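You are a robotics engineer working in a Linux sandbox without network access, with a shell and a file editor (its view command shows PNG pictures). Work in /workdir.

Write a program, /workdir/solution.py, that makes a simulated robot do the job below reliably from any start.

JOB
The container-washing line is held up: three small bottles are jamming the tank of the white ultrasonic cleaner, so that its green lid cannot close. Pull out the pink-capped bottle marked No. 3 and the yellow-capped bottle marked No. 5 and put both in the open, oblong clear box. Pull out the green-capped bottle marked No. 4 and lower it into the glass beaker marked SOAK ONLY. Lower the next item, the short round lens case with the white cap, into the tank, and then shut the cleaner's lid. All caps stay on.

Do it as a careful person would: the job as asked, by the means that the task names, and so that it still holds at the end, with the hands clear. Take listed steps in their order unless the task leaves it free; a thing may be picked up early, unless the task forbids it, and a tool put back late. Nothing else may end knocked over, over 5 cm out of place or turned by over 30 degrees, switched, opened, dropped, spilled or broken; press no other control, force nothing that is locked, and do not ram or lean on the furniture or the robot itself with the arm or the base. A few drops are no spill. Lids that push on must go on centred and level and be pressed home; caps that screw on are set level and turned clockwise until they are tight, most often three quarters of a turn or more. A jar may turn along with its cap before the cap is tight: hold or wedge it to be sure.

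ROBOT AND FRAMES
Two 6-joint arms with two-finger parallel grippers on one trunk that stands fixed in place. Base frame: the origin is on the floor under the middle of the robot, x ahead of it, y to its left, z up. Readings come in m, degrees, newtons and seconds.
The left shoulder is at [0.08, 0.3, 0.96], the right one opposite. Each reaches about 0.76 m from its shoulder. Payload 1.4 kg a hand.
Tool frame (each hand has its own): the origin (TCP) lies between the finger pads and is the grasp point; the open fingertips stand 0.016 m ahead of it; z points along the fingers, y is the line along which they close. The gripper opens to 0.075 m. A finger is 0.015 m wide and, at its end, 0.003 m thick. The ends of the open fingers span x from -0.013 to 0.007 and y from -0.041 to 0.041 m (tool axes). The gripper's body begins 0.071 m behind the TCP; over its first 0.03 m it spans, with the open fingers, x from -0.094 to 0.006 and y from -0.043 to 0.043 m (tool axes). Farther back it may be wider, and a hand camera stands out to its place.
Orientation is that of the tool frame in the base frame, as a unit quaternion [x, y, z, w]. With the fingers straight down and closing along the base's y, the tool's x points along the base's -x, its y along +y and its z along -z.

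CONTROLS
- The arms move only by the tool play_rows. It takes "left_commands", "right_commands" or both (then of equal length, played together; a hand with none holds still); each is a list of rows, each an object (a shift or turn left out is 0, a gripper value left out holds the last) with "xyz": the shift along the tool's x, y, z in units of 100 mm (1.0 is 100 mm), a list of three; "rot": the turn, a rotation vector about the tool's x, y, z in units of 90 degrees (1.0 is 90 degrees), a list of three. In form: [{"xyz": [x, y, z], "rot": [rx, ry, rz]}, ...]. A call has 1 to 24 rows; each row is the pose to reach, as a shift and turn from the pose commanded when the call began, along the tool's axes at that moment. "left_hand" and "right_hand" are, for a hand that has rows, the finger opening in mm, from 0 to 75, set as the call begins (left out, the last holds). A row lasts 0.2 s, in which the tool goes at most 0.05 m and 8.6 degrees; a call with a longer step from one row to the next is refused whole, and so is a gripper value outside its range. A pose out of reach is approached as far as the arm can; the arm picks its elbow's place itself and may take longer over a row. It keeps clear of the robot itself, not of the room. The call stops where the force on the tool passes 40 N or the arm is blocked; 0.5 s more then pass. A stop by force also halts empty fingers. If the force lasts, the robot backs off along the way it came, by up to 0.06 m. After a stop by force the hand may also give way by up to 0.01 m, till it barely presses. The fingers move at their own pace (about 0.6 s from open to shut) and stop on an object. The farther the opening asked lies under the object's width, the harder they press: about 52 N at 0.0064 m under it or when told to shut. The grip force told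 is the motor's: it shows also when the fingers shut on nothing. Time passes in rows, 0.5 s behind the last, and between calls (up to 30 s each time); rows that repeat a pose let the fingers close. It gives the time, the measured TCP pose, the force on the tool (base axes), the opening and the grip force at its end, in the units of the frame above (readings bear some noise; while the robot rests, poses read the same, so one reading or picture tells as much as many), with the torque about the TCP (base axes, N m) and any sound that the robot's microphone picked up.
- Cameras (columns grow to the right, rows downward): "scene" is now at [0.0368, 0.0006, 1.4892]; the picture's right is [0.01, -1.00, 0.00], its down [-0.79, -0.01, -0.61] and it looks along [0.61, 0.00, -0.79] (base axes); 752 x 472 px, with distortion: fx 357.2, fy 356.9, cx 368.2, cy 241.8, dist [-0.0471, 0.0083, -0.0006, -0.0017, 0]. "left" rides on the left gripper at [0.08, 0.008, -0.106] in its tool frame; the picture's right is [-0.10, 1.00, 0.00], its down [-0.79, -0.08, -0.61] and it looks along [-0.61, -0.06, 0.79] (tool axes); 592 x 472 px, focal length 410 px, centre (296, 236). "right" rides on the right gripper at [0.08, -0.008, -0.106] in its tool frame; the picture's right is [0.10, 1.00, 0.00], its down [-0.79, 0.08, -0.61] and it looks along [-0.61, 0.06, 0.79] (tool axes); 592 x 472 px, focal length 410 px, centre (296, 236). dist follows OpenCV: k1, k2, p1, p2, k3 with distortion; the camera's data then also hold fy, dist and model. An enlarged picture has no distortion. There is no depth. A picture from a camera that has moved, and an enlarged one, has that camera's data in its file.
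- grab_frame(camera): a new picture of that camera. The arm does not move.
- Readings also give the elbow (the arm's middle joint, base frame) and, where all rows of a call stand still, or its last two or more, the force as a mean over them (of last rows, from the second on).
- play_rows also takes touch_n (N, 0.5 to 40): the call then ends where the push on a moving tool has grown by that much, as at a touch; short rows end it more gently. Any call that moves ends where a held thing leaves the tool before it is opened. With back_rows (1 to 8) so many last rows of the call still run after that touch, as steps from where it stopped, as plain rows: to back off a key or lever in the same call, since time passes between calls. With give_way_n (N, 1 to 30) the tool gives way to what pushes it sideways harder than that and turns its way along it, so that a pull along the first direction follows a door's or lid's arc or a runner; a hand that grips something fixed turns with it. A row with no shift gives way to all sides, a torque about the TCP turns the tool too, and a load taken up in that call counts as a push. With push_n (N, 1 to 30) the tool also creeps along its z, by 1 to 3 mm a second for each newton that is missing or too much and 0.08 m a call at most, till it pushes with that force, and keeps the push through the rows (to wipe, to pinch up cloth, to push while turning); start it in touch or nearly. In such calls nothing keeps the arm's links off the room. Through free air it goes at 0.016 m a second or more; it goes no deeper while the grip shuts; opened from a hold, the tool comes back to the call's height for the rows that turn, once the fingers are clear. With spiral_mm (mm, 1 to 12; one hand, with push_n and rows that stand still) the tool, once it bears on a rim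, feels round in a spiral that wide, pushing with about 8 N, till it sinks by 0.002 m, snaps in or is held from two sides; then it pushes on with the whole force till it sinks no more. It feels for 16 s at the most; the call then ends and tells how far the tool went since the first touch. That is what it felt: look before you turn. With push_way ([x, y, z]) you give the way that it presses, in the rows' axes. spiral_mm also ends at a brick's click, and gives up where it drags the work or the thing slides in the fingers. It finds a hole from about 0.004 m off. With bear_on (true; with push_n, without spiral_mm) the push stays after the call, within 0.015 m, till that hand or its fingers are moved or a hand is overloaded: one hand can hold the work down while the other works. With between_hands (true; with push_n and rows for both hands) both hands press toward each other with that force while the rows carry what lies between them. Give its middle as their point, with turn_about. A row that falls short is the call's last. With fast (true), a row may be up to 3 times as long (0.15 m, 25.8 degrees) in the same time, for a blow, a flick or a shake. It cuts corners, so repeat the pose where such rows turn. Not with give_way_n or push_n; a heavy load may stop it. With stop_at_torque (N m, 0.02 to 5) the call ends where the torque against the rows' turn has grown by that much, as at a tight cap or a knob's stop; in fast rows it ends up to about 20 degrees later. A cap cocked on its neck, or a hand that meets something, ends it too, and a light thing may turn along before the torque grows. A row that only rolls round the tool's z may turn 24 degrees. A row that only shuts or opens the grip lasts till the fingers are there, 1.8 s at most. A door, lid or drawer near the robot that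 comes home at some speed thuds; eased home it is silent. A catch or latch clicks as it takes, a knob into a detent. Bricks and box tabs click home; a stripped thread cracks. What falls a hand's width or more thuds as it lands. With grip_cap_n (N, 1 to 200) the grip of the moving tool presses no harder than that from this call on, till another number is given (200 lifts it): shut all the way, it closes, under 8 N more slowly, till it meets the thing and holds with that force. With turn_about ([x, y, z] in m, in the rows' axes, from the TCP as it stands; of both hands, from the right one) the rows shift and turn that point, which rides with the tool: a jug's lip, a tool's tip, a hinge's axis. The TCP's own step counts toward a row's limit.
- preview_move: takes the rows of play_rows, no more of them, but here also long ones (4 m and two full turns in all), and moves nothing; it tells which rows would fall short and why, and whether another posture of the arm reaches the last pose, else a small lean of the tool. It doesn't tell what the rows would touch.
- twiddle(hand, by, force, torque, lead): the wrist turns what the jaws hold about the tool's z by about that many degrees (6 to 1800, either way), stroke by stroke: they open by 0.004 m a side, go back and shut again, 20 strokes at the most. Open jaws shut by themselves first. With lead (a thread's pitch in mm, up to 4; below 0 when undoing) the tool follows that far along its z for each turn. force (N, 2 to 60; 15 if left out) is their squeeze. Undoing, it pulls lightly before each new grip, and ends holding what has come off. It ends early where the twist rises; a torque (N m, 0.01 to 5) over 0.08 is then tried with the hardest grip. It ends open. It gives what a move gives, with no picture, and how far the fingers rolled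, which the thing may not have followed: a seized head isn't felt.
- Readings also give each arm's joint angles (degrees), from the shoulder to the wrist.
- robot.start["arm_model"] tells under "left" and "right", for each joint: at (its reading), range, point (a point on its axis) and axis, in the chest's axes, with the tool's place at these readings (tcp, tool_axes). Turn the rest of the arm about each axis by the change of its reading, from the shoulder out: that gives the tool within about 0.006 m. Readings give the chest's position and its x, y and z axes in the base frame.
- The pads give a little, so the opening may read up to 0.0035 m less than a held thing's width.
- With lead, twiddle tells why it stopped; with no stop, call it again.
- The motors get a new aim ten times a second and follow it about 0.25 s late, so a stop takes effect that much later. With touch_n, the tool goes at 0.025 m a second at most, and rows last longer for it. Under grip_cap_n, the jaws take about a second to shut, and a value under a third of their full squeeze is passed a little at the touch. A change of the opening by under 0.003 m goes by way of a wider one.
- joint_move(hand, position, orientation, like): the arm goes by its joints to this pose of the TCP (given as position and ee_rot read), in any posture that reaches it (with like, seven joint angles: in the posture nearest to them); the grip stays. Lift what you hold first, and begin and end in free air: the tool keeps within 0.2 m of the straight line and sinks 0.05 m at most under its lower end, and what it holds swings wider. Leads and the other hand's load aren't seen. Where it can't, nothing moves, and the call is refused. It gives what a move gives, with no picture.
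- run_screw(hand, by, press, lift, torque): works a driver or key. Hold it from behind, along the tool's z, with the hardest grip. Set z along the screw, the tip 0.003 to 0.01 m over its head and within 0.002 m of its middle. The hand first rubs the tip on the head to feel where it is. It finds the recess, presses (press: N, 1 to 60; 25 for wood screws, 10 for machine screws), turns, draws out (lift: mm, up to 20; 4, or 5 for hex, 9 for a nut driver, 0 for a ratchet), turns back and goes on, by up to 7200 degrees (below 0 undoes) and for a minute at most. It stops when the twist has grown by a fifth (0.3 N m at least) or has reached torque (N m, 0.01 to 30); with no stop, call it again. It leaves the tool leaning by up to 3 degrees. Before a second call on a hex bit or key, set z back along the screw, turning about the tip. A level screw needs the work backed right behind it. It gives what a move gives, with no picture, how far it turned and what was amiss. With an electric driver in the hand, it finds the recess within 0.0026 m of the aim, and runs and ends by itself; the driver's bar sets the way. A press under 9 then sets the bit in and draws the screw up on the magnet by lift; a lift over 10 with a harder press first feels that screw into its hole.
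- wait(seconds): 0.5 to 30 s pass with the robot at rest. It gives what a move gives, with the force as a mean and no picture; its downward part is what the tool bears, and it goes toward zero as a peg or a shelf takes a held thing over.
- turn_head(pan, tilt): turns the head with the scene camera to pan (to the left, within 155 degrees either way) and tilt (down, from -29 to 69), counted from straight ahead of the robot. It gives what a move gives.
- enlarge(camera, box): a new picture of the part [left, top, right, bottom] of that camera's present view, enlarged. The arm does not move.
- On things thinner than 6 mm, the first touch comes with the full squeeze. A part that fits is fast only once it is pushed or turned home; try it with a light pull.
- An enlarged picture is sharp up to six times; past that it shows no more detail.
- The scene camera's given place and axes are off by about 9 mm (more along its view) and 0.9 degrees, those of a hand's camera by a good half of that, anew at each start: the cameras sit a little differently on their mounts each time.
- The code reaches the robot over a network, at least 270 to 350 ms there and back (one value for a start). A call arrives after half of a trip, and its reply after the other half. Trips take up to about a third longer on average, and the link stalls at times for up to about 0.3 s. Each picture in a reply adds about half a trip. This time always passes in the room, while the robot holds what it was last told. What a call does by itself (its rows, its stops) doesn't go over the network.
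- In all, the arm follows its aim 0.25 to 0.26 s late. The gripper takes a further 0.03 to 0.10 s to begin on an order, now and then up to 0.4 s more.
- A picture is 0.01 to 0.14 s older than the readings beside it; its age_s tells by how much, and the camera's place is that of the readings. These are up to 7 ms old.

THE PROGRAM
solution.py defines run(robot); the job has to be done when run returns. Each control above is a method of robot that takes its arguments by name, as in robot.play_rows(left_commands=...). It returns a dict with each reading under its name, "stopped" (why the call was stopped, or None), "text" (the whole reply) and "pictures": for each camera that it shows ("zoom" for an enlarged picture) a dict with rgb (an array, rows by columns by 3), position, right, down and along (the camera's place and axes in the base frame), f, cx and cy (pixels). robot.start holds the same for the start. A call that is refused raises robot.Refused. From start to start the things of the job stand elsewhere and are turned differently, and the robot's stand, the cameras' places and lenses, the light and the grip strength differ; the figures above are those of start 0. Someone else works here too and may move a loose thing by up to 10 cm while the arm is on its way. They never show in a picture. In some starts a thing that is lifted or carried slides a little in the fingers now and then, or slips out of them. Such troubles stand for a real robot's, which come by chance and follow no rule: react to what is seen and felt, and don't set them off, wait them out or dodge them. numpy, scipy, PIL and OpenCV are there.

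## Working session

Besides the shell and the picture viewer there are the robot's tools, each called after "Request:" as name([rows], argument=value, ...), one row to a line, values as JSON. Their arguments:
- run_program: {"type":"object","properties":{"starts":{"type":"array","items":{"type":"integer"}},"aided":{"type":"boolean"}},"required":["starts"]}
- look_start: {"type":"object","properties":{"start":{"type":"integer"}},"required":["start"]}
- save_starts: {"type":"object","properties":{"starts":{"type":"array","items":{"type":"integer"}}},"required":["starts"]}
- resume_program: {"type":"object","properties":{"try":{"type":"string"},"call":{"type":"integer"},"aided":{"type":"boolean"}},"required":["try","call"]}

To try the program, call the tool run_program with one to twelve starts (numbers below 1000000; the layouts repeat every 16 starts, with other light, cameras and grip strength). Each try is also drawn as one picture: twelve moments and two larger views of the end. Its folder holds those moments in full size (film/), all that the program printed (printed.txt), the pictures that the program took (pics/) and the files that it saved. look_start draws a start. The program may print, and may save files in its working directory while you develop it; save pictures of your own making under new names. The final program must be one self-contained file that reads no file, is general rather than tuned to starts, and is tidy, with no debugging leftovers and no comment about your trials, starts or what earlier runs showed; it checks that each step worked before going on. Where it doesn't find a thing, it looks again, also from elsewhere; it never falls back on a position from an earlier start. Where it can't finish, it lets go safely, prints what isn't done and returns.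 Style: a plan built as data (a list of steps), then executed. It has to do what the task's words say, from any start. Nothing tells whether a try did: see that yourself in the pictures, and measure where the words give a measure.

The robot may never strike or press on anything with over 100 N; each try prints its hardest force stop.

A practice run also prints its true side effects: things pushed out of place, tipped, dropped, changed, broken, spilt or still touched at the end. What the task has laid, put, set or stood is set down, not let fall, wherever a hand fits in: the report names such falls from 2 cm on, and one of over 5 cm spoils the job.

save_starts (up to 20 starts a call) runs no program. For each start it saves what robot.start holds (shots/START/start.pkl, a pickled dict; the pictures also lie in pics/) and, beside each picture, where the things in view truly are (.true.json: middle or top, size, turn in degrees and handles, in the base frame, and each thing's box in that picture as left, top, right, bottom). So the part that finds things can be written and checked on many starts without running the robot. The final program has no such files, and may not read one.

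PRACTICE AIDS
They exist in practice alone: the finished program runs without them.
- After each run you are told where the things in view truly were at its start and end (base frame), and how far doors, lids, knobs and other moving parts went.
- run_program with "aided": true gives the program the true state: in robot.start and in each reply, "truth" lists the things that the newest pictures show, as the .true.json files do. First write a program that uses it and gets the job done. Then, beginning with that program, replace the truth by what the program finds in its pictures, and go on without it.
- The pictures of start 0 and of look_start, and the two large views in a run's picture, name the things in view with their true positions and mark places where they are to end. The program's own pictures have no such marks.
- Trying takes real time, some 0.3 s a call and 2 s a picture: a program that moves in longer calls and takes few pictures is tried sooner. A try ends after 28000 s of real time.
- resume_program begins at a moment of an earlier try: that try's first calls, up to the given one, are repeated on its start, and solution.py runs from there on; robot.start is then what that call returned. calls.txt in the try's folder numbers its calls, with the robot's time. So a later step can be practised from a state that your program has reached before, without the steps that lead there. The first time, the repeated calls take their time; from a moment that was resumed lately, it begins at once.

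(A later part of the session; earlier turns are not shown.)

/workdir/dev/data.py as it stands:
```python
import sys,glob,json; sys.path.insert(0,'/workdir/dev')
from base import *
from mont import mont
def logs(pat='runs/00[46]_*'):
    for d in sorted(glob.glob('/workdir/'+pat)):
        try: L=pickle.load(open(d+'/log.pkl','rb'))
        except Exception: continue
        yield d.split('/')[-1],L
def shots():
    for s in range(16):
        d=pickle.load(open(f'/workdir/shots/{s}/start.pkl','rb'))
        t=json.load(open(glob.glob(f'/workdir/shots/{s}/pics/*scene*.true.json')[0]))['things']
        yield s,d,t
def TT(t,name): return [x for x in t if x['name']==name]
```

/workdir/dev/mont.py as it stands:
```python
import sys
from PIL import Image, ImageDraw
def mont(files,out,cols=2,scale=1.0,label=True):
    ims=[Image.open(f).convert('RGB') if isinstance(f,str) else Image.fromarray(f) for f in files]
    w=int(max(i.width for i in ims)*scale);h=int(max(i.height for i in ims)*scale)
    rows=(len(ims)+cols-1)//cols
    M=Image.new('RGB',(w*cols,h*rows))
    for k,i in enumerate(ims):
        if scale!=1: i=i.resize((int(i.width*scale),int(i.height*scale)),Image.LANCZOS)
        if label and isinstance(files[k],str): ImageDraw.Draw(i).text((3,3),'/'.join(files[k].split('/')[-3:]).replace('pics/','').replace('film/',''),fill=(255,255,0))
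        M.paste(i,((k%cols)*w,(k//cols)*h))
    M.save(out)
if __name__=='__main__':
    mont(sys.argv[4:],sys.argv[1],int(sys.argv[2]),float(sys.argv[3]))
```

```bash
cd /workdir; cat src/p3_things.py src/p4_arm.py
```

```text
# ---------------------------------------------------------------- the things of the job

TABLE = 0.80  # the height of the sideboard's top


class Thing:
    """A rigid thing: how it looks, the room it takes, and where it was last seen.

    The room it takes is a prism round a core rectangle. Its position is the middle of its foot.
    """

    def __init__(self, name, parts, radius, height, core=(0.0, 0.0)):
        self.name, self.parts, self.radius, self.height, self.core = name, parts, radius, height, core
        self.position, self.axes = None, np.eye(3)

    @property
    def yaw(self):
        return np.arctan2(self.axes[1, 0], self.axes[0, 0])

    def stand(self, x, y, yaw, level=TABLE):
        self.position, self.axes = np.array([x, y, level]), rotation(yaw * UP)

    def look(self, position, axes):
        return [(points @ axes.T + position, kind) for points, kind in self.parts]

    def standing(self, values, level=TABLE):
        return self.look(np.array([values[0], values[1], level]), rotation(values[2] * UP))

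    def around(self, points):
        """How far points lie beside the core, and how far above the foot."""
        local = (points - self.position) @ self.axes
        return length(np.maximum(np.abs(local[..., :2]) - self.core, 0)), local[..., 2]

    def gap(self, points):
        beside, above = self.around(points)
        return np.maximum(beside - self.radius, np.maximum(above - self.height, -above))


class Item(Thing):
    """A small round thing with a cap, by which it is held. Its first part is the cap."""

    def __init__(self, name, parts, radius, height, cap_width, grip_height, colour=None):
        super().__init__(name, parts, radius, height)
        self.cap_width, self.grip_height, self.colour = cap_width, grip_height, colour
        self.cap_middle = (parts[0][0][:, 2].min() + height) / 2
        self.sides = np.vstack([oval(radius, radius, share * height, count=8) for share in (0, 0.3, 0.6)])

    def point(self, height):
        return self.position + height * self.axes[:, 2]


class Vessel(Thing):
    """An open thing; hollow is its inner radius round the core. Its first part is the rim."""

    def __init__(self, name, parts, radius, height, hollow, floor, core=(0.0, 0.0)):
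        super().__init__(name, parts, radius, height, core)
        self.hollow, self.floor = hollow, floor

    def gap(self, points):
        beside, above = self.around(points)
        return np.maximum(super().gap(points), np.minimum(self.hollow - beside, above - self.floor))

    def holds(self, point):
        beside, above = self.around(point)
        return beside < self.hollow and above < self.height

    def spots(self):
        """Places on the floor for an item to stand."""
        if self.core[0] == self.core[1]:
            places = np.vstack([np.zeros(3), oval(0.007, 0.007, 0, count=12)])
        else:
            places = np.outer(np.linspace(-0.032, 0.032, 9), np.eye(3)[np.argmax(self.core)])
        return (places + self.floor * UP) @ self.axes.T + self.position


class Cleaner(Vessel):
    """The ultrasonic cleaner, its x pointing to its back, with a lid that turns about a hinge there."""

    HINGE = np.array([0.068, 0.0, 0.122])
    OPENING = oval(0.0479, 0.0815, 0.1176, 4.6)
    PANEL = block([-0.0718, -0.0708], [-0.0608, 0.0608], [0.0323, 0.0765])
    LID = np.vstack([oval(0.0632, 0.1076, -0.0021, 4.6), oval(0.0616, 0.106, 0.0039, 4.6)]) - [0.0678, 0, 0]
    TAB = block([-0.1464, -0.125], [-0.0218, 0.0218], [0.0002, 0.0027])
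    TAB_WIDTH = 0.0436

    def __init__(self):
        super().__init__("cleaner", [], 0.054, 0.118, hollow=0.03, floor=0.062, core=(0.018, 0.0515))
        self.lid = np.pi / 2

    def on_lid(self, points, angle):
        return points @ rotation([0, angle, 0]).T + self.HINGE

    def look(self, position, axes, lid=None):
        angle = self.lid if lid is None else lid
        parts = [(self.on_lid(self.LID, angle), "teal"), (self.on_lid(self.TAB, angle), "teal"),
                 (self.OPENING, "dark"), (self.PANEL, "teal")]
        return [(points @ axes.T + position, kind) for points, kind in parts]

    def with_lid(self, values):
        return self.look(np.array([values[0], values[1], TABLE]), rotation(values[2] * UP), values[3])

    def pinch_point(self, angle):
        return self.axes @ self.on_lid(np.array([-0.141, 0.0, 0.0015]), angle) + self.position

    def gap(self, points):
        local = ((points - self.position) @ self.axes - self.HINGE) @ rotation([0, self.lid, 0])
        to_lid = (np.abs(local - [-0.073, 0, 0]) - [0.073, 0.108, 0.004]).max(axis=-1)
        return np.minimum(super().gap(points), to_lid)


def bottle(colour):
    cap = lathe((0.0127, 0.0621), (0.0127, 0.0835), (0.0117, 0.0845))
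    body = lathe((0.0145, 0.0), (0.017, 0.003), (0.017, 0.051), (0.015, 0.056), (0.011, 0.06))
    return Item(f"{colour}-capped bottle", [(cap, colour), (body, "plain")], 0.017, 0.0845, 0.0254, 0.0785, colour)


def lens_case():
    cap = lathe((0.0187, 0.027), (0.0187, 0.038), (0.0177, 0.039))
    body = lathe((0.0152, 0.0), (0.0162, 0.002), (0.0162, 0.027))
    return Item("lens case", [(cap, "plain"), (body, "plain")], 0.019, 0.039, 0.0368, 0.034)


def clear_box():
    rim = rounded(0.0811, 0.0453, 0.0263, 0.0605)
    body = np.vstack([rounded(0.0747, 0.0387, 0.02, 0.058), rounded(0.0707, 0.0352, 0.0184, 0.002)])
    return Vessel("clear box", [(rim, "plain"), (body, "dark")], 0.027, 0.061, 0.017, 0.004, core=(0.055, 0.019))


def beaker():
    return Vessel("beaker", [(oval(0.0347, 0.0347, 0.094), "line")], 0.037, 0.095, 0.0325, 0.004)


# ---------------------------------------------------------------- the robot

FAST, SLOW = 0.028, 0.008  # the longest step of a row
FULL_STRETCH = 0.507  # from shoulder to wrist, with the elbow still a little bent
SLACK = np.radians([0.2, 0.87, 0.7, 0.55, 0.12, 0.0])  # how far friction keeps each joint behind its aim
SAG = np.radians([0.0, 0.0, 0.35, -0.2, 0.0, 0.0])  # a first guess of how far each joint hangs off its aim
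LEVER = np.array([0.55, 0.55, 0.42, 0.24, 0.2, 1.0])  # how far the tool goes for a radian of each joint

# A finger's corners in the tool frame, y counted from its pad: the tip, then the root.
FINGER_TIP = np.array([[0.007, 0, 0.016], [0.007, 0.0022, 0.016], [-0.0053, 0, 0.016], [-0.0053, 0.0022, 0.016],
                       [0.007, 0.007, -0.011], [0.007, 0, -0.011], [-0.0264, 0, -0.011]])
FINGER_ROOT = np.vstack([FINGER_TIP[4:], [[0.007, 0.024, -0.052], [0.007, 0, -0.07], [-0.06, 0, -0.055]]])
PALM = block([-0.094, -0.044, 0.006], [-0.045, 0, 0.045], [-0.071, -0.1, -0.15])
STALK = block([0.02, 0.04, 0.06, 0.078, 0.1], [-0.02, 0.02], [-0.104, -0.132])


def fingers(part, opening):
    return [(part + [0, opening / 2, 0]) * [1, side, 1] for side in (-1, 1)]


def hand_points(opening):
    """Points all over the hand, in the tool frame."""
    edges = [np.linspace(start, end, 6) for start, end in
             ((FINGER_TIP[0], FINGER_ROOT[4]), (FINGER_TIP[1], FINGER_TIP[4]),
              (FINGER_TIP[4], FINGER_ROOT[3]), (FINGER_TIP[2], FINGER_ROOT[5]))]
    return np.vstack([*fingers(np.vstack(edges), opening), PALM, STALK])


class Link:
    """The robot, with its latest readings."""

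    def __init__(self, robot):
        self.robot, self.readings = robot, dict(robot.start)

    def call(self, control, **arguments):
        try:
            reply = getattr(self.robot, control)(**arguments)
        except self.robot.Refused as refusal:
            raise Trouble(f"{control} was refused: {refusal}") from refusal
        self.readings.update(reply)
        return reply


def camera_of(picture):
    return np.array(picture["position"]), np.column_stack([picture["right"], picture["down"], picture["along"]])


class Chain:
    """An arm's kinematics."""

    def __init__(self, model, chest):
        self.joints = [index for index, (low, high) in enumerate(model["range"]) if high > low]
        self.rest = np.radians(model["at"])[self.joints]
        self.limits = np.radians(model["range"])[self.joints].T
        self.points = np.array(model["point"])[self.joints] + chest
        self.axes = unit(np.array(model["axis"])[self.joints])
        self.tool = np.array(model["tcp"]) + chest, Rotation.from_matrix(np.transpose(model["tool_axes"])).as_matrix()

    def forward(self, angles):
        """The tool's position and axes, and a point on each joint's axis with that axis."""
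        turn, shift, points, axes = np.eye(3), np.zeros(3), [], []
        for point, axis, step in zip(self.points, self.axes, rotation(self.axes * (angles - self.rest)[:, None])):
            points.append(turn @ point + shift)
            axes.append(turn @ axis)
            turn, shift = turn @ step, turn @ (point - step @ point) + shift
        return turn @ self.tool[0] + shift, turn @ self.tool[1], np.array(points), np.array(axes)

    def solve(self, position, axes, angles):
        """The joint angles for a pose, near the given ones, or None."""
        for _ in range(50):
            now, now_axes, points, joint_axes = self.forward(angles)
            error = np.append(position - now, 0.3 * rotation_vector(axes @ now_axes.T))
            if length(error) < 1e-4:
                return angles
            slopes = np.vstack([np.cross(joint_axes, now - points).T, 0.3 * joint_axes.T])
            step = slopes.T @ np.linalg.solve(slopes @ slopes.T + 1e-5 * np.eye(6), error)
            angles = np.clip(angles + step * min(1, 0.4 / np.abs(step).max()), *self.limits)
        return None

    def outward(self, position):
        return unit((position - self.points[0]) * [1, 1, 0])

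    def stretch(self, position, axes):
        """The distance from the shoulder to the wrist's first joint."""
        wrist = position + axes @ [-0.0444, 0, -0.166]
        outward = self.outward(wrist)
        along = unit(outward * (axes[:, 2] @ outward) + UP * axes[2, 2])
        shoulder = np.append(self.points[0, :2], self.points[1, 2]) + 0.02 * outward
        return length(wrist - 0.074 * along - shoulder)


class Arm:
    """An arm with its gripper and camera.

    Its poses are in the frame of the scene: offset and twist, learnt from the hand's pictures,
    lead from the motors' readings to where the tool really is.
    """

    def __init__(self, link, side):
        self.link, self.side = link, side
        self.chain = Chain(link.readings["arm_model"][side], np.array(link.readings["chest position"]))
        self.offset, self.twist, self.sighted = np.zeros(3), np.eye(3), False
        self.aimed, self.sag = self.angles(), SAG.copy()
        self.mount = None  # the camera's position and axes in the tool frame
        self.load = None  # the held item
        self.hold = None  # its position and axes in the tool frame

    @property
    def width(self):
        return self.link.readings[f"{self.side}_width"]

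    def reading(self):
        return (np.array(self.link.readings[f"{self.side}_position"]),
                Rotation.from_quat(self.link.readings[f"{self.side}_ee_rot"]).as_matrix())

    def angles(self):
        rough = np.radians(self.link.readings[f"{self.side}_joint angles"])[self.chain.joints]
        exact = self.chain.solve(*self.reading(), rough)
        return rough if exact is None else exact

    def pose(self):
        position, axes = self.reading()
        return position + self.offset, axes @ self.twist

    def as_read(self, position, axes):
        return position - self.offset, axes @ self.twist.T

    def bearing(self, position):
        outward = self.chain.outward(position)
        return np.arctan2(outward[1], outward[0])

    def reaches(self, position, axes, spare=0.0):
        return 0.15 < self.chain.stretch(*self.as_read(position, axes)) < FULL_STRETCH - spare

    def within_reach(self, position, axes):
        """These axes, with the fingers raised as far as it takes to reach the position."""
        across = np.cross(self.chain.outward(position), UP)
        for raised in np.radians(np.arange(0, 60, 0.25)):
            if self.reaches(position, rotation(raised * across) @ axes):
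                return rotation(raised * across) @ axes
        raise Trouble(f"the {self.side} arm does not reach {np.round(position, 2)}")

    def points(self, opening=None):
        """Points all over the hand and what it holds, in the tool frame."""
        hand = hand_points(self.width if opening is None else opening)
        return hand if self.load is None else np.vstack([hand, self.load.sides @ self.hold[1].T + self.hold[0]])

    def joint_path(self, way, pace):
        """Joint angles for each row of a way through poses, easing in and out."""
        poses = [self.pose(), *way]
        marks = np.cumsum([0] + [distance(*pair) + 1e-9 for pair in itertools.pairwise(poses)])
        count = int(np.ceil(marks[-1] / pace * np.pi / 2))
        path = [self.angles()]
        for mark in marks[-1] * (1 - np.cos(np.pi * np.arange(1, count + 1) / count)) / 2:
            leg = min(np.searchsorted(marks, mark), len(way)) - 1
            position, axes = between(poses[leg], poses[leg + 1], (mark - marks[leg]) / (marks[leg + 1] - marks[leg]))
            path.append(self.chain.solve(*self.as_read(position, self.within_reach(position, axes)), path[-1]))
            if path[-1] is None:
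                raise Trouble(f"the {self.side} arm cannot take the pose at {np.round(position, 2)}")
        return path

    def follow(self, way, pace):
        """Moves through poses; each joint is aimed ahead by the slack that friction gives it."""
        path = self.joint_path(way, pace)
        at, sense, aims = path[0], np.zeros(6), [self.aimed]
        for angles in path[1:]:
            moving = np.abs(angles - at) * LEVER > 0.0006
            sense, at = np.where(moving, np.sign(angles - at), sense), np.where(moving, angles, at)
            ahead = np.where(moving, angles + sense * SLACK - self.sag, aims[-1])
            step = distance(self.chain.forward(aims[-1]), self.chain.forward(ahead))
            aims += list(np.linspace(aims[-1], ahead, int(step / 0.045) + 2)[1:])
        aims.append(aims[-1])
        for first in range(1, len(aims), 24):
            self.play(aims[first:first + 24])
        swung = np.abs(path[-1] - path[max(0, len(path) - 8)]) > np.radians(0.5)
        if length(self.pose()[0] - way[-1][0]) < 0.012:
            self.sag += 0.25 * swung * (self.angles() - self.aimed + sense * SLACK - self.sag)

    def play(self, aims):
        start, start_axes = self.chain.forward(self.aimed)[:2]
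        rows = [{"xyz": (10 * (position - start) @ start_axes).tolist(),
                 "rot": (rotation_vector(start_axes.T @ axes) / (np.pi / 2)).tolist()}
                for position, axes, _, _ in map(self.chain.forward, aims)]
        stopped = self.link.call("play_rows", **{f"{self.side}_commands": rows})["stopped"]
        self.aimed = self.angles() if stopped else aims[-1]
        if stopped:
            raise Trouble(f"the {self.side} arm {stopped}")

    def go(self, position, axes, pace=SLOW, via=(), within=None):
        """Moves to a pose and, if asked, corrects till the tool is within that distance of it."""
        self.follow([*via, (position, axes)], pace)
        for _ in range(3):
            if within and length(self.pose()[0] - position) > within:
                self.follow([(position, axes)], SLOW)

    def set_fingers(self, opening, force=200):
        self.link.call("play_rows", grip_cap_n=force, **{f"{self.side}_commands": [{"xyz": [0, 0, 0]}] * 6,
                                                         f"{self.side}_hand": round(1000 * opening, 1)})

    def calibrate(self, picture):
        """Finds how the camera sits on the hand from where the fingertips show; True if they do."""
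        (position, axes), (camera, camera_axes) = self.reading(), camera_of(picture)
        view = View(picture, (camera - position) @ axes, axes.T @ camera_axes)
        tips = [(points, "dark") for points in fingers(FINGER_TIP, self.width)]
        fit = best(view.register(lambda _: tips, [0, side, 0, 0, 0, 0], [], np.zeros(3), [0.01] * 3 + [0.007] * 3,
                                 (30, 20, 12, 6, 3, 2)) for side in (-0.006, 0, 0.006))
        turn = rotation(fit.values[3:])
        self.mount = turn @ view.position + fit.values[:3], turn @ view.axes
        return fit.quality > 0.45

    def picture(self):
        return self.link.call("grab_frame", camera=self.side)["pictures"][self.side]

    def view(self):
        picture = self.picture()
        position, axes = self.pose()
        screens = [*fingers(FINGER_TIP, self.width), *fingers(FINGER_ROOT, self.width), PALM[PALM[:, 2] > -0.11]]
        return View(picture, position + axes @ self.mount[0], axes @ self.mount[1],
                    [points @ axes.T + position for points in screens])

    def correct(self, change):
        """Takes over that the tool lies elsewhere than believed, by a shift and a turn about its point."""
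        axes = self.pose()[1]
        self.offset = self.offset + change[:3]
        self.twist = self.twist @ axes.T @ rotation(change[3:6]) @ axes
        self.sighted = True

    def take_up(self, item):
        position, axes = self.pose()
        self.load, self.hold = item, ((item.position - position) @ axes, axes.T @ item.axes)

    def load_pose(self):
        position, axes = self.pose()
        return position + axes @ self.hold[0], axes @ self.hold[1]
```

```bash
cd /workdir; cat src/p5_scene.py dev/debug.py dev/build.sh dev/lib.py
```

```text
# ---------------------------------------------------------------- what is where

HEAD_POSES = [(0, 52), (12, 46), (-12, 57)]  # pan and tilt: the usual one, then others to look again from
ROOM = 0.02  # a gap under this counts as crowded


class Scene:
    """Finds the things with the head's camera and knows how much room they leave."""

    def __init__(self, link, arms):
        self.link, self.arms = link, arms
        self.cleaner = Cleaner()
        self.things = {"cleaner": self.cleaner, "box": clear_box(), "beaker": beaker(), "case": lens_case(),
                       "pink": bottle("pink"), "yellow": bottle("yellow"), "green": bottle("green"),
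                       "timer": Thing("timer", [], 0.034, 0.062)}
        self.shift, self.turn = np.zeros(3), np.eye(3)  # what is wrong with the camera's given pose
        self.head, self.wide = None, None

    def turn_head(self, head):
        if head != self.head:
            self.link.call("turn_head", pan=head[0], tilt=head[1])
            picture = self.link.call("grab_frame", camera="scene")["pictures"]["scene"]
            self.head, self.wide = head, View(picture, *camera_of(picture))

    def view(self, point, width=0.6):
        """An enlarged picture of so wide a stretch round a point."""
        wide = self.wide
        half = wide.size / wide.size[0] * wide.focal * width / 2 / ((point - wide.position) @ wide.axes[:, 2])
        middle = np.clip(wide.project(point), half, wide.size - half)
        box = [int(round(edge)) for edge in (*(middle - half), *(middle + half))]
        picture = self.link.call("enlarge", camera="scene", box=box)["pictures"]["zoom"]
        position, axes = camera_of(picture)
        return View(picture, position + self.shift, self.turn @ axes, self.screens())

    def screens(self):
        """The parts of the robot that may hide things."""
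        parts = []
        for arm in self.arms:
            position, axes = arm.pose()
            hand = [np.vstack(fingers(np.vstack([FINGER_TIP, FINGER_ROOT]), arm.width)), PALM, STALK]
            parts += [points @ axes.T + position for points in hand]
            joints = arm.chain.forward(arm.angles())[2] + arm.offset
            parts += [(joints[index:index + 2, None] + block(*[[-0.035, 0.035]] * 3)).reshape(-1, 3) for index in (2, 3)]
        return parts

    def seen(self, *but):
        """The things that have been found and are not in a hand."""
        held = [arm.load for arm in self.arms]
        return [thing for thing in self.things.values()
                if thing.position is not None and thing not in held and thing not in but]

    def vessel_at(self, point):
        return next((thing for thing in self.seen() if isinstance(thing, Vessel) and thing.holds(point)), None)

    def gaps(self, points, *but):
        return np.array([thing.gap(points).min() for thing in self.seen(*but)] + [points[:, 2].min() - TABLE])

    def crowding(self, points, *but):
        """Zero where points keep their distance from the things, and one for each that they touch."""
        along_wall = ((points[:, 0] - self.cleaner.position[0] > 0.04) & (points[:, 2] > TABLE + 0.2)).any()
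        return np.sum(np.maximum(1 - self.gaps(points, *but) / ROOM, 0) ** 2) + 0.1 * along_wall

    def tiles(self, thing):
        """The middles of the stretches to search: where a thing was last, then all along the table."""
        along = [self.cleaner.position + [-0.05, side, 0] for side in (0, 0.33, -0.3)]
        return along if thing.position is None else [thing.position, *along]

    def find(self, thing):
        """Looks for a thing and takes down where it is; True if it was found."""
        if thing is self.cleaner:
            return self.find_cleaner()
        if isinstance(thing, Vessel):
            return self.is_still_there(thing) or self.find_vessel(thing)
        return self.find_item(thing)

    def calibrate(self):
        """Finds the cleaner, and from its known size how high and how level the camera really is."""
        patches = self.wide.blobs("teal", 200)
        if not patches:
            return False
        lid = self.wide.on_level(max(patches, key=lambda patch: patch[1])[0], TABLE + 0.19)
        middle = lid - [0.066, 0, 0.08]
        view = self.view(middle)
        places = view.matches(Cleaner.OPENING + TABLE * UP, np.radians(np.arange(-36, 37, 6)), middle[:2], (0.06, 0.06))
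        fit = best(view.register(self.cleaner.with_lid, [0] * 6 + [*place, np.pi / 2], [0.1, 0.1, 0.3, 0.3],
                                 view.position, [0.01] * 6, (20, 12, 8, 5, 3, 2)) for place in places)
        if fit.quality < 0.5:
            return False
        self.shift, self.turn = self.shift + fit.values[:3], rotation(fit.values[3:6]) @ self.turn
        self.cleaner.stand(*fit.values[6:9])
        self.cleaner.lid = fit.values[9]
        return True

    def find_cleaner(self):
        cleaner = self.cleaner
        view = self.view(cleaner.position + 0.13 * UP)
        fit = best(view.fit(cleaner.with_lid, [*cleaner.position[:2], cleaner.yaw, lid], [0.01, 0.01, 0.05, 0.2],
                            (20, 12, 6, 3, 2)) for lid in [cleaner.lid, *np.radians([0, 15, 35, 55, 75, 90, 103])])
        if fit.quality < 0.45:
            return False
        cleaner.stand(*fit.values[:3])
        cleaner.lid = fit.values[3]
        return True

    def is_still_there(self, vessel):
        if vessel.position is None:
            return False
        view = self.view(vessel.position + 0.05 * UP, 0.5)
        fit = view.fit(vessel.standing, [*vessel.position[:2], vessel.yaw], [0.003, 0.003, 0.03], (4, 3, 2))
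        if fit.quality < 0.5:
            return False
        vessel.stand(*fit.values)
        return True

    def find_vessel(self, vessel):
        rim = vessel.parts[0][0] + TABLE * UP
        yaws = np.radians(np.arange(0, 180, 4)) if any(vessel.core) else [0.0]
        fits = []
        for middle in self.tiles(vessel):
            view = self.view(middle + 0.05 * UP)
            fits += [view.fit(vessel.standing, place, [0.01, 0.01, 0.1], (5, 3, 2))
                     for place in view.matches(rim, yaws, middle[:2], (0.19, 0.2))
                     if self.cleaner.around(np.array([*place[:2], TABLE]))[0] > self.cleaner.radius + 0.02]
            if best(fits).quality > 0.6:
                break
        if best(fits).quality < 0.45:
            return False
        vessel.stand(*best(fits).values)
        return True

    def find_item(self, item):
        fits = []
        for middle in self.tiles(item):
            view = self.view(np.append(middle[:2], middle[2] + 0.04))
            for level in (TABLE, TABLE + self.cleaner.floor):
                if item.colour:
                    places = [view.on_level(pixel, level + item.cap_middle) for pixel, _ in view.blobs(item.colour, 150)]
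                else:
                    places = view.matches(oval(item.radius, item.radius, level + item.height), [0.0], middle[:2], (0.19, 0.2))
                for x, y, _ in places:
                    vessel = self.vessel_at(np.array([x, y, level + 0.01]))
                    foot = np.array([x, y, TABLE + (vessel.floor if vessel else 0.0)])
                    if abs(foot[2] - level) < 0.01 and self.gaps(foot[None] + 0.02 * UP, item).min() > 0.005:
                        parts = item.parts[:1] if item.colour or vessel else item.parts
                        fit = view.fit(lambda values: [(points + [*values, foot[2]], kind) for points, kind in parts],
                                       foot[:2], [0.01, 0.01], (5, 3, 2))
                        fits.append(Fit(np.append(fit.values, foot[2]), fit.quality))
            if best(fits).quality > 0.62:
                break
        if best(fits).quality < 0.5:
            return False
        item.position, item.axes = best(fits).values, np.eye(3)
        return True

    def note_timer(self):
        """The red kitchen timer is tall enough to be in the way of the hand's camera."""
        timer = self.things["timer"]
        for pixel, _ in self.wide.blobs("red", 150):
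            x, y, _ = self.wide.position + self.shift + self.turn @ (self.wide.on_level(pixel, TABLE + 0.055) - self.wide.position)
            if abs(x - self.cleaner.position[0]) < 0.25 and abs(y - self.cleaner.position[1]) < 0.55:
                timer.stand(x, y, 0.0)



# ================= practice-only instrumentation
import pickle, time, traceback, os, builtins
_LOG=[]; _VIEWS=[]; _TR=[]; _ST={'t':0,'truth':[],'last':{}}
def _say(*a):
    _TR.append('%6.1f '%_ST['t']+' '.join(str(np.round(x,4)) if isinstance(x,(np.ndarray,float)) else str(x) for x in a))
def print(*a):
    _say('PRINT',*a); builtins.print(*a)
np.set_printoptions(suppress=True,linewidth=200)
_call=Link.call
def _call2(self,control,**kw):
    r=_call(self,control,**kw); _ST['t']=r.get('time',_ST['t']); _ST['link']=self; _ST['n']=_ST.get('n',0)+1
    for l in r['text'].split('\n'):
        if 'heard' in l: _say('SOUND',l)
    if r.get('stopped'): _say('STOP call',_ST['n'],r['text'][:300].replace('\n',' | '))
    if r.get('pictures'):
        _ST['truth']=r.get('truth') or []
        for t in _ST['truth']:
            if t['name'] in('travel box','soaking beaker','lens case','ultrasonic cleaner','kitchen timer'):
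                o=_ST['last'].get(t['name'])
                if o and np.linalg.norm(np.subtract(t['centre'],o['centre']))>0.0025 and (t['name']!='lens case' or t['centre'][2]<0.825): _say('TRUE MOVE',t['name'],o['centre'],'->',t['centre'],o.get('yaw'),t.get('yaw'),t.get('tilt'))
                _ST['last'][t['name']]=t
    return r
Link.call=_call2
_init=View.__init__
def _init2(self,picture,position,axes,screens=()):
    _init(self,picture,position,axes,screens); self.n=len(_LOG); self.best=None
    for v in _VIEWS: _flush(v)
    _VIEWS[:]=[self]
    import inspect
    self.tag='<'.join(f.function for f in inspect.stack()[2:4])
    rd={k:v for k,v in _ST['link'].readings.items() if k not in('pictures','text','truth')} if 'link' in _ST else {}
    _LOG.append(dict(tag=self.tag,pic={k:(cv2.imencode('.png',v)[1] if k=='rgb' else v) for k,v in picture.items()},position=position,axes=axes,screens=list(screens),truth=_ST['truth'],state=rd,call=_ST.get('n',0)))
View.__init__=_init2
_fit=View.fit
def _fit2(self,shape,guess,spread,reaches=(8,5,3,2)):
    f=_fit(self,shape,guess,spread,reaches)
    key=len(f.values)
    if self.best is None: self.best={}
    if key not in self.best or f.quality>self.best[key][0]: self.best[key]=(f.quality,shape(f.values),f.values)
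    return f
View.fit=_fit2
def _flush(v):
    im=np.clip(v.rgb-4,0,255).astype(np.uint8); txt=''
    for q,parts,vals in (v.best or {}).values():
        o=v.outline(parts); txt+=' %.2f'%q
        if len(o.kinds):
            px=o.mix@v.project(np.vstack([p for p,_ in parts])); sh,cl=v.edges(px,o,3)
            for p,s,c in zip(px,sh,cl): cv2.circle(im,tuple(int(x) for x in np.round(p)),1,(0,255,0) if abs(s)<1.3 and c>0.4 else (255,0,0),-1)
    cv2.putText(im,f'{v.n} {v.tag}{txt}',(4,16),0,0.6,(255,255,0),2)
    os.makedirs('ov',exist_ok=True); cv2.imwrite('ov/%03d.jpg'%v.n,im[...,::-1])
def _true(thing,p):
    n={'clear box':'travel box','beaker':'soaking beaker','cleaner':'ultrasonic cleaner','lens case':'lens case'}.get(thing.name,'travel bottle')
    ts=[t for t in _ST['truth'] if t['name']==n]
    if not ts or p is None: return '-'
    h={'travel bottle':0.04,'lens case':0.018}.get(n,thing.height/2)
    mid=p[0]+p[1][:,2]*h; t=min(ts,key=lambda t:np.linalg.norm(t['centre']-mid))
    return 'err %s tilt %s/%.0f'%(np.round((mid-t['centre'])*1000).tolist(),t.get('tilt'),np.degrees(np.arccos(p[1][2,2])))
def _q(): return 'v%d q'%_VIEWS[0].n+','.join('%.2f'%b[0] for b in (_VIEWS[0].best or {}).values()) if _VIEWS else ''
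def _wrap(cls,name,after):
    f=getattr(cls,name)
    def g(self,*a,**k):
        t=time.process_time(); r=f(self,*a,**k); after(self,r,time.process_time()-t,*a,**k); return r
    setattr(cls,name,g)
_wrap(Scene,'find',lambda s,r,t,th:_say('find',th.name,r,_q(),th.position,_true(th,(th.position,th.axes) if r else None),'lid %.1f'%np.degrees(th.lid) if th is s.cleaner else '','%.1fs'%t))
_wrap(Scene,'calibrate',lambda s,r,t:_say('calibrate',r,_q(),s.cleaner.position,_true(s.cleaner,(s.cleaner.position,s.cleaner.axes) if r else None),'yaw %.1f'%np.degrees(s.cleaner.yaw)))
_wrap(Arm,'calibrate',lambda s,r,t,p:_say('mount',s.side,r,_q(),s.mount[0]))
_wrap(Arm,'correct',lambda s,r,t,c:_say('  correct',s.side,_q(),np.round(c[:3]*1000,1),np.round(np.degrees(c[3:6]),1),'off',np.round(s.offset*1000),np.round(np.degrees(rotation_vector(s.twist)),1)))
_wrap(Arm,'go',lambda s,r,t,p,R,*a,**k:_say('  go',s.side,np.round(p,3),'yaw %.0f pitch %.0f'%(np.degrees(np.arctan2(-R[0,1],R[1,1])),np.degrees(np.arccos(-R[2,2]))),'err',np.round((s.pose()[0]-p)*1000,1),'w',s.width,'call',_ST['n']))
_wrap(Worker,'check_hold',lambda s,r,t,arm:_say('  hold',_q(),'grip',np.round(1000*(arm.hold[0]+arm.hold[1][:,2]*arm.load.grip_height),1),'axis',np.round(np.degrees([np.arctan2(-arm.hold[1][0,2],-arm.hold[1][2,2]),np.arcsin(arm.hold[1][1,2])]),1),_true(arm.load,arm.load_pose())) if arm.load else None)
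_let=Worker.let_go
def _let2(self,arm):
    if _ST['last']:
        arm.view(); _say('  release',_true(arm.load,arm.load_pose()),[(t['name'],t.get('foot_top_z')) for t in _ST['truth'] if t['name'] in('travel bottle','lens case') and np.linalg.norm(t['centre'][:2]-arm.load_pose()[0][:2])<0.035])
    _let(self,arm)
Worker.let_go=_let2
_cheap=cheapest
def cheapest(options):
    import types
    t=time.process_time(); gen=isinstance(options,types.GeneratorType) and options.__name__; r=_cheap(options)
    import inspect
    if gen and inspect.stack()[1].function in('pick','put'): _say('  choose',gen,r and round(float(r.cost),2),'%.1fs'%(time.process_time()-t))
    return r
_run=run
def run(robot):
    try: _run(robot)
    except Exception: _say(traceback.format_exc()); raise
    finally:
        for v in _VIEWS: _flush(v)
        open('trace.txt','w').write('\n'.join(_TR)+'\n'); pickle.dump(_LOG,open('views.pkl','wb'))
#!/bin/sh
cd /workdir; cat src/p[0-9]*.py > solution.py
[ "$1" = final ] || cat dev/debug.py >> solution.py
python3 -c "import solution"; wc -l solution.py
import sys; sys.path.insert(0,'/workdir/dev')
from data import *
import glob as _g
for _f in sorted(_g.glob('/workdir/src/p*.py')): exec(compile(open(_f).read(),_f,'exec'))
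def V(pic): return View(pic,np.array(pic['position'],float),np.column_stack([pic['right'],pic['down'],pic['along']]))
def draw(view,parts,im=None,k=1):
    if im is None: im=cv2.resize(np.clip(view.rgb-4,0,255).astype(np.uint8),None,fx=k,fy=k,interpolation=cv2.INTER_CUBIC)
    o=view.outline(parts)
    if len(o.kinds)==0: return im
    px=o.mix@view.project(np.vstack([p for p,_ in parts])); sh,cl=view.edges(px,o,3)
    for p,s,c in zip(px,sh,cl): cv2.circle(im,tuple(int(v) for v in np.round((p+0.5)*k-0.5)),1 if k>1 else 0,(0,255,0) if abs(s)<1.3 and c>0.5 else (255,0,0),-1)
    return im
def crop(view,im,p,h,k=1):
    u,v=np.round(view.project(np.array(p))*k).astype(int); im=cv2.copyMakeBorder(im,h,h,h,h,0); u=np.clip(u,0,im.shape[1]-2*h);v=np.clip(v,0,im.shape[0]-2*h)
    return im[v:v+2*h,u:u+2*h].copy()
def tool(e,h):
    s=e['state'] if 'state' in e else e
    return np.array(s[h+'_position']),Rot.from_quat(s[h+'_ee_rot']).as_matrix()
np.set_printoptions(suppress=True,linewidth=200,precision=4)
```

```bash
cd /workdir; cat src/p6_job.py
```

```text
# ---------------------------------------------------------------- the work

TRIES = 5
YAWS = np.radians([0, -10, 10, -20, 20, -32, 32, -45, 45])  # of the hand, from the arm's own bearing
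Grasp = namedtuple("Grasp", "cost arm axes")
Setting = namedtuple("Setting", "cost position axes")


def cheapest(options):
    return min(options, key=lambda option: option.cost, default=None)


class Worker:
    """Carries out the steps of the plan."""

    def __init__(self, robot):
        self.link = Link(robot)
        self.arms = [Arm(self.link, side) for side in ("left", "right")]
        self.scene = Scene(self.link, self.arms)
        self.things, self.cleaner = self.scene.things, self.scene.cleaner

    # ---- getting about

    def travel(self, arm, position, axes):
        """Goes up, across and down to a pose, no higher than it takes to clear the things."""
        start, start_axes = arm.pose()
        margin, points = (0.014 if arm.sighted else 0.035), arm.points()
        lowest = max(start[2], position[2])
        for height in np.arange(lowest, max(lowest, TABLE + 0.3) + 0.005, 0.01):
            ends = (np.append(start[:2], height), start_axes), (np.append(position[:2], height), axes)
            poses = [between(*ends, share) for share in np.linspace(0, 1, 15)]
            swept = np.vstack([points @ arm.within_reach(*pose).T + pose[0] for pose in poses])
            if self.scene.gaps(swept).min() > margin:
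                break
        arm.go(position, axes, FAST, via=ends)

    def park(self, arm):
        """Takes a hand back beside the table, out of the head camera's way."""
        side = 1 if arm.side == "left" else -1
        position, axes = np.array([0.27, 0.42 * side, TABLE + 0.2]), aim(0.44 * side, 0.44)
        if length(arm.pose()[0] - position) > 0.04:
            self.travel(arm, position, axes)

    def find(self, thing):
        """Finds a thing, if need be with the hands out of the way and the head turned."""
        if self.scene.find(thing):
            return
        for arm in self.arms:
            self.park(arm)
        for head in HEAD_POSES:
            self.scene.turn_head(head)
            if self.scene.find(thing):
                return
        self.scene.turn_head(HEAD_POSES[0])
        raise Trouble(f"the {thing.name} is not to be seen")

    # ---- choosing how to hold and where to set down

    def settings(self, arm, item, hold, vessel, leans=(0.0,)):
        """The ways to stand an item, held like this, in a vessel."""
        hand = hand_points(item.cap_width + 0.009)
        sides = item.sides[8:] @ hold[1].T + hold[0]
        upright = turn_onto(aim(0, 0.9) @ hold[1][:, 2], UP) @ aim(0, 0.9)
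        for spot, yaw, lean in itertools.product(vessel.spots(), YAWS, leans):
            axes = rotation((arm.bearing(spot) + yaw) * UP) @ rotation([0, lean, 0]) @ upright
            position = spot - axes @ hold[0]
            if arm.reaches(position + 0.03 * UP, axes):
                far_side = (spot - vessel.position) @ arm.chain.outward(spot)
                cost = (self.scene.crowding(hand @ axes.T + position, item)
                        + self.scene.crowding(sides @ axes.T + position, item)
                        + 0.1 * yaw ** 2 + 20 * lean ** 2 - 1.5 * far_side)
                yield Setting(cost, position, axes)

    def grasps(self, item, vessel):
        """The ways to take an item by its cap from which it can be stood in a vessel."""
        position, hand = item.point(item.grip_height), hand_points(self.opening(item))
        hand = np.vstack([hand, hand - [0, 0, 0.04]])
        for arm, pitch in itertools.product(self.arms, np.radians(np.arange(34, 72, 4))):
            options = [Grasp(self.scene.crowding(hand @ axes.T + position, item) + 0.1 * yaw ** 2, arm, axes)
                       for yaw in YAWS for axes in [aim(arm.bearing(position) + yaw, pitch)]
                       if arm.reaches(position, axes, spare=0.003)]
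            if options:
                cost, _, axes = cheapest(options)
                hold = (item.position - position) @ axes, axes.T @ item.axes
                setting = cheapest(self.settings(arm, item, hold, vessel))
                if setting:
                    yield Grasp(cost + setting.cost + 0.5 * (pitch - 0.85) ** 2, arm, axes)

    @staticmethod
    def opening(item):
        return 0.044 if item.colour else 0.06

    # ---- looking with the hand's camera

    def sight_cleaner(self, arm, view, landmark=None, screens=()):
        """Corrects the arm's idea of its pose by the cleaner; a coloured cap gives the first guess."""
        cleaner, pivot = self.cleaner, arm.pose()[0]
        caps = [thing.look(thing.position, thing.axes)[0] for thing in self.scene.seen()
                if isinstance(thing, Item) and thing.colour and cleaner.holds(thing.position)]
        shifts = [np.zeros(3)]
        if landmark is not None and view.blobs(landmark.colour, 300):
            cap = landmark.point(landmark.cap_middle)
            pixel = min(view.blobs(landmark.colour, 300), key=lambda blob: length(blob[0] - view.project(cap)))[0]
            shifts += [cap - view.position - unit(view.ray(pixel)) * (length(cap - view.position) + farther)
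                       for farther in (-0.015, 0.0, 0.015)]
        sway = [0.006] * 3 + [0.02] * 3 if arm.sighted else [0.02] * 3 + [0.06] * 3
        fit = best(view.register(lambda lid: [*screens, *caps, *cleaner.look(cleaner.position, cleaner.axes, lid[0])],
                                 [*shift, 0, 0, 0, cleaner.lid], [0.005], pivot, sway, (30, 20, 12, 6, 3, 2))
                   for shift in shifts)
        if fit.quality < 0.5:
            return False
        arm.correct(fit.values)
        return True

    def sight(self, arm, view, parts, reach, least):
        """Corrects the arm's idea of its position by where a thing shows; True if it does."""
        steps = block(*[[-1, 0, 1]] * 3) * reach
        fit = best(view.register(lambda _: parts, [*step, 0, 0, 0], [], arm.pose()[0], [0.01] * 3 + [0.002] * 3, (10, 6, 3, 2))
                   for step in steps)
        if fit.quality < least:
            return False
        arm.correct(fit.values)
        return True

    def sight_item(self, arm, item, reach):
        parts = item.look(item.position, item.axes)
        if not self.sight(arm, arm.view(), parts[:1] if item.colour else parts, reach, 0.4):
            raise Trouble(f"the {item.name} does not show in front of the fingers")

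    def check_hold(self, arm):
        """Checks that the hand still has its item and measures how that sits in the fingers."""
        item, view = arm.load, arm.view()
        position, axes = arm.load_pose()
        tool, grip = arm.pose()[1], position + item.grip_height * axes[:, 2]

        def slid(values):
            turn = rotation(tool @ [values[3], values[4], values[5]])
            return grip + tool @ values[:3] + turn @ (position - grip), turn @ axes

        fit = best(view.fit(lambda values: item.look(*slid(values)), [0, 0, 0, 0, swing, 0],
                            [0.006, 0.002, 0.006, 0.03, 0.2, 0.03], (16, 10, 6, 3, 2)) for swing in (0, -0.2, 0.2))
        if fit.quality > 0.35:
            item.position, item.axes = slid(fit.values)
            arm.take_up(item)
        return view

    # ---- handling

    def pick(self, item, vessel):
        grasp = cheapest(self.grasps(item, vessel))
        if grasp is None:
            raise Trouble(f"no hand reaches both the {item.name} and the {vessel.name}")
        _, arm, axes = grasp
        for other in self.arms:
            if other is not arm:
                self.park(other)
        if not arm.sighted or self.cleaner.holds(item.position):
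            self.meet_cleaner(arm, item, axes)
        arm.set_fingers(self.opening(item))
        grip = item.point(item.grip_height)
        if not self.cleaner.holds(item.position):
            self.travel(arm, grip - 0.08 * axes[:, 2], axes)
            self.sight_item(arm, item, 0.008)
        arm.go(grip - 0.04 * axes[:, 2], axes, 2 * SLOW, within=0.004)
        self.sight_item(arm, item, 0.004)
        arm.go(grip, axes, within=0.002)
        arm.set_fingers(0.0)
        if abs(arm.width - item.cap_width) > 0.003:
            raise Trouble(f"the fingers closed to {1000 * arm.width:.0f} mm, not on the cap of the {item.name}")
        arm.take_up(item)
        self.check_hold(arm)
        position, axes = arm.pose()
        source = self.scene.vessel_at(item.position + 0.01 * UP)
        rise = (source.height - source.floor if source else 0.02) + 0.016
        arm.go(position + rise * UP, axes, 1.5 * SLOW)
        return arm

    def meet_cleaner(self, arm, item, axes):
        """Brings the hand before the cleaner, where its camera tells where it really is."""
        if not self.cleaner.holds(item.position):
            item, axes = None, aim(arm.bearing(self.cleaner.position), 0.9)
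        point = item.point(item.grip_height) if item else self.cleaner.position + 0.135 * UP
        for back in (0.1, 0.13):
            self.travel(arm, point - back * axes[:, 2], axes)
            if self.sight_cleaner(arm, arm.view(), item if item and item.colour else None):
                return
        raise Trouble(f"the {arm.side} hand's camera does not make out the cleaner")

    def put(self, arm, vessel):
        item = arm.load
        for _ in range(TRIES):
            setting = cheapest(self.settings(arm, item, arm.hold, vessel, np.radians([0, -6, 6, -12, 12])))
            if setting is None:
                raise Trouble(f"the {vessel.name} is out of reach")
            above = (vessel.height - vessel.floor + 0.018) * UP
            self.travel(arm, setting.position + above, setting.axes)
            before = vessel.position, vessel.yaw, arm.hold[0]
            self.find(vessel)
            view = self.check_hold(arm)
            if (length(vessel.position - before[0]) < 0.008 and abs(np.sin(vessel.yaw - before[1])) < 0.15
                    and length(arm.hold[0] - before[2]) < 0.012 and length(arm.pose()[0] - setting.position - above) < 0.03):
                break
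        else:
            raise Trouble(f"the {vessel.name} does not stay where it is")
        screens = [(points, None) for points, _ in item.look(*arm.load_pose())]
        if vessel is self.cleaner:
            self.sight_cleaner(arm, view, screens=screens)
        elif not any(vessel.core):
            self.sight(arm, view, vessel.look(vessel.position, vessel.axes), 0.006, 0.35)
        _, position, axes = cheapest(self.settings(arm, item, arm.hold, vessel, np.radians([0, -6, 6, -12, 12])))
        arm.go(position + above - 0.006 * UP, axes, within=0.003)
        arm.go(position + 0.012 * UP, axes, within=0.003)
        arm.go(position - 0.001 * UP, axes, SLOW / 2)
        self.let_go(arm)

    def let_go(self, arm):
        item = arm.load
        item.position, item.axes = arm.load_pose()
        arm.load = None
        arm.set_fingers(item.cap_width + 0.009)
        position, axes = arm.pose()
        arm.go(position + 0.04 * UP, axes, 1.5 * SLOW)

    def recover(self):
        """Gets the hands free after a trouble."""
        for arm in self.arms:
            if arm.load is not None and arm.width < 0.015:
                arm.load = None
            if arm.load is None:
                arm.set_fingers(min(0.075, max(arm.width + 0.01, 0.04)))
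                position, axes = arm.pose()
                if position[0] > 0.33:
                    arm.go(position - 0.04 * axes[:, 2] + 0.02 * UP, axes)
                self.park(arm)

    # ---- the steps

    def survey(self):
        for arm in self.arms:
            if arm.mount is None:
                found = arm.calibrate(self.link.robot.start["pictures"][arm.side])
                position, axes = arm.pose()
                arm.go(position + 0.1 * UP, axes, FAST)
                if not found and not arm.calibrate(arm.picture()):
                    arm.mount = None
                    raise Trouble(f"the {arm.side} fingertips do not show")
            self.park(arm)
        for head in HEAD_POSES:
            self.scene.turn_head(head)
            if self.scene.calibrate():
                break
        else:
            raise Trouble("the cleaner is not to be seen")
        self.scene.note_timer()
        for name in ("box", "beaker", "pink", "yellow", "green", "case"):
            self.find(self.things[name])

    def bring(self, item, into):
        item, vessel = self.things[item], self.things[into]
        arm = next((arm for arm in self.arms if arm.load is item), None)
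        if arm is None:
            self.find(vessel)
            self.find(item)
            if vessel.holds(item.position + 0.005 * UP):
                return
            arm = self.pick(item, vessel)
        self.put(arm, vessel)
        self.park(arm)
        self.find(item)
        if not vessel.holds(item.position + 0.005 * UP):
            raise Trouble(f"the {item.name} is not in the {vessel.name}")

    def shut_lid(self):
        cleaner = self.cleaner
        self.find(cleaner)
        if cleaner.lid < np.radians(3):
            return
        axes = aim(cleaner.yaw, np.radians(88))
        nip = np.array([0.001, 0.0, 0.01])  # the point between the fingertips that holds the tab
        arm = min(self.arms, key=lambda arm: arm.chain.stretch(cleaner.pinch_point(cleaner.lid), axes))
        for other in self.arms:
            if other is not arm:
                self.park(other)
        arm.set_fingers(0.066)
        position = cleaner.pinch_point(cleaner.lid) - axes @ nip
        self.travel(arm, position - 0.14 * axes[:, 2], axes)
        for back in (0.06, 0.025, 0.0):
            if not self.sight_cleaner(arm, arm.view()):
                raise Trouble("the lid does not show in front of the fingers")
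            arm.go(position - back * axes[:, 2], axes, SLOW if back < 0.05 else 2 * SLOW, within=0.0025)
        arm.set_fingers(0.0, force=15)
        if abs(arm.width - cleaner.TAB_WIDTH) > 0.005:
            raise Trouble(f"the fingers closed to {1000 * arm.width:.0f} mm, not on the lid's tab")
        arc = []
        for angle in np.linspace(cleaner.lid, np.radians(-1), 20)[1:]:
            axes = aim(cleaner.yaw, np.radians(68) + 0.23 * angle)
            arc.append((cleaner.pinch_point(angle) - axes @ nip, axes))
        arm.go(*arc[-1], via=arc[:-1], within=0.004)
        cleaner.lid = 0.0
        arm.set_fingers(0.066)
        position, axes = arm.pose()
        arm.go(position - 0.035 * heading(cleaner.yaw) + 0.01 * UP, axes)
        self.park(arm)
        self.find(cleaner)
        if cleaner.lid > np.radians(3):
            raise Trouble(f"the lid stands open by {np.degrees(cleaner.lid):.0f} degrees")


# ---------------------------------------------------------------- the plan

Step = namedtuple("Step", "words action arguments")

PLAN = [
    Step("find the things on the sideboard", Worker.survey, {}),
    Step("put the pink-capped bottle No. 3 in the clear box", Worker.bring, {"item": "pink", "into": "box"}),
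    Step("put the yellow-capped bottle No. 5 in the clear box", Worker.bring, {"item": "yellow", "into": "box"}),
    Step("lower the green-capped bottle No. 4 into the beaker", Worker.bring, {"item": "green", "into": "beaker"}),
    Step("lower the lens case into the tank", Worker.bring, {"item": "case", "into": "cleaner"}),
    Step("shut the cleaner's lid", Worker.shut_lid, {}),
]


def carry_out(worker, step):
    """Tries a step till its own check passes; False if it never does."""
    for _ in range(TRIES):
        try:
            step.action(worker, **step.arguments)
            return True
        except Trouble as trouble:
            print(f"Trouble ({step.words}): {trouble}")
        try:
            worker.recover()
        except Trouble as trouble:
            print(f"Trouble (freeing the hands): {trouble}")
    return False


def run(robot):
    worker = Worker(robot)
    for index, step in enumerate(PLAN):
        if not carry_out(worker, step):
            print("Not done: " + "; ".join(step.words for step in PLAN[index:]))
            return
    print("The job is done.")
```

```bash
cd /workdir; ls runs/008_start104 runs/008_start104/film; python3 dev/mont.py /tmp/m.png 2 1 runs/008_start104/ov/034.jpg runs/008_start104/ov/035.jpg runs/008_start104/ov/036.jpg runs/008_start104/ov/037.jpg; sed -n 88,100p runs/008_start104/calls.txt | cut -c1-250
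```

```text
runs/008_start104:
calls.txt
film
film.png
ov
pics
printed.txt
solution.py
trace.txt
views.pkl

runs/008_start104/film:
00_0s.png
01_15s.png
02_37s.png
03_54s.png
04_78s.png
05_99s.png
06_130s.png
07_157s.png
08_189s.png
09_224s.png
10_267s.png
11_303s.png
88 178.6 s play_rows
89 178.9 s enlarge
90 179.5 s grab_frame
91 181.9 s play_rows
92 186.6 s play_rows
93 188.6 s play_rows
94 189.0 s grab_frame
95 191.5 s play_rows
96 193.8 s play_rows
97 199.4 s play_rows
98 200.9 s play_rows
99 201.3 s enlarge
100 201.9 s enlarge
```

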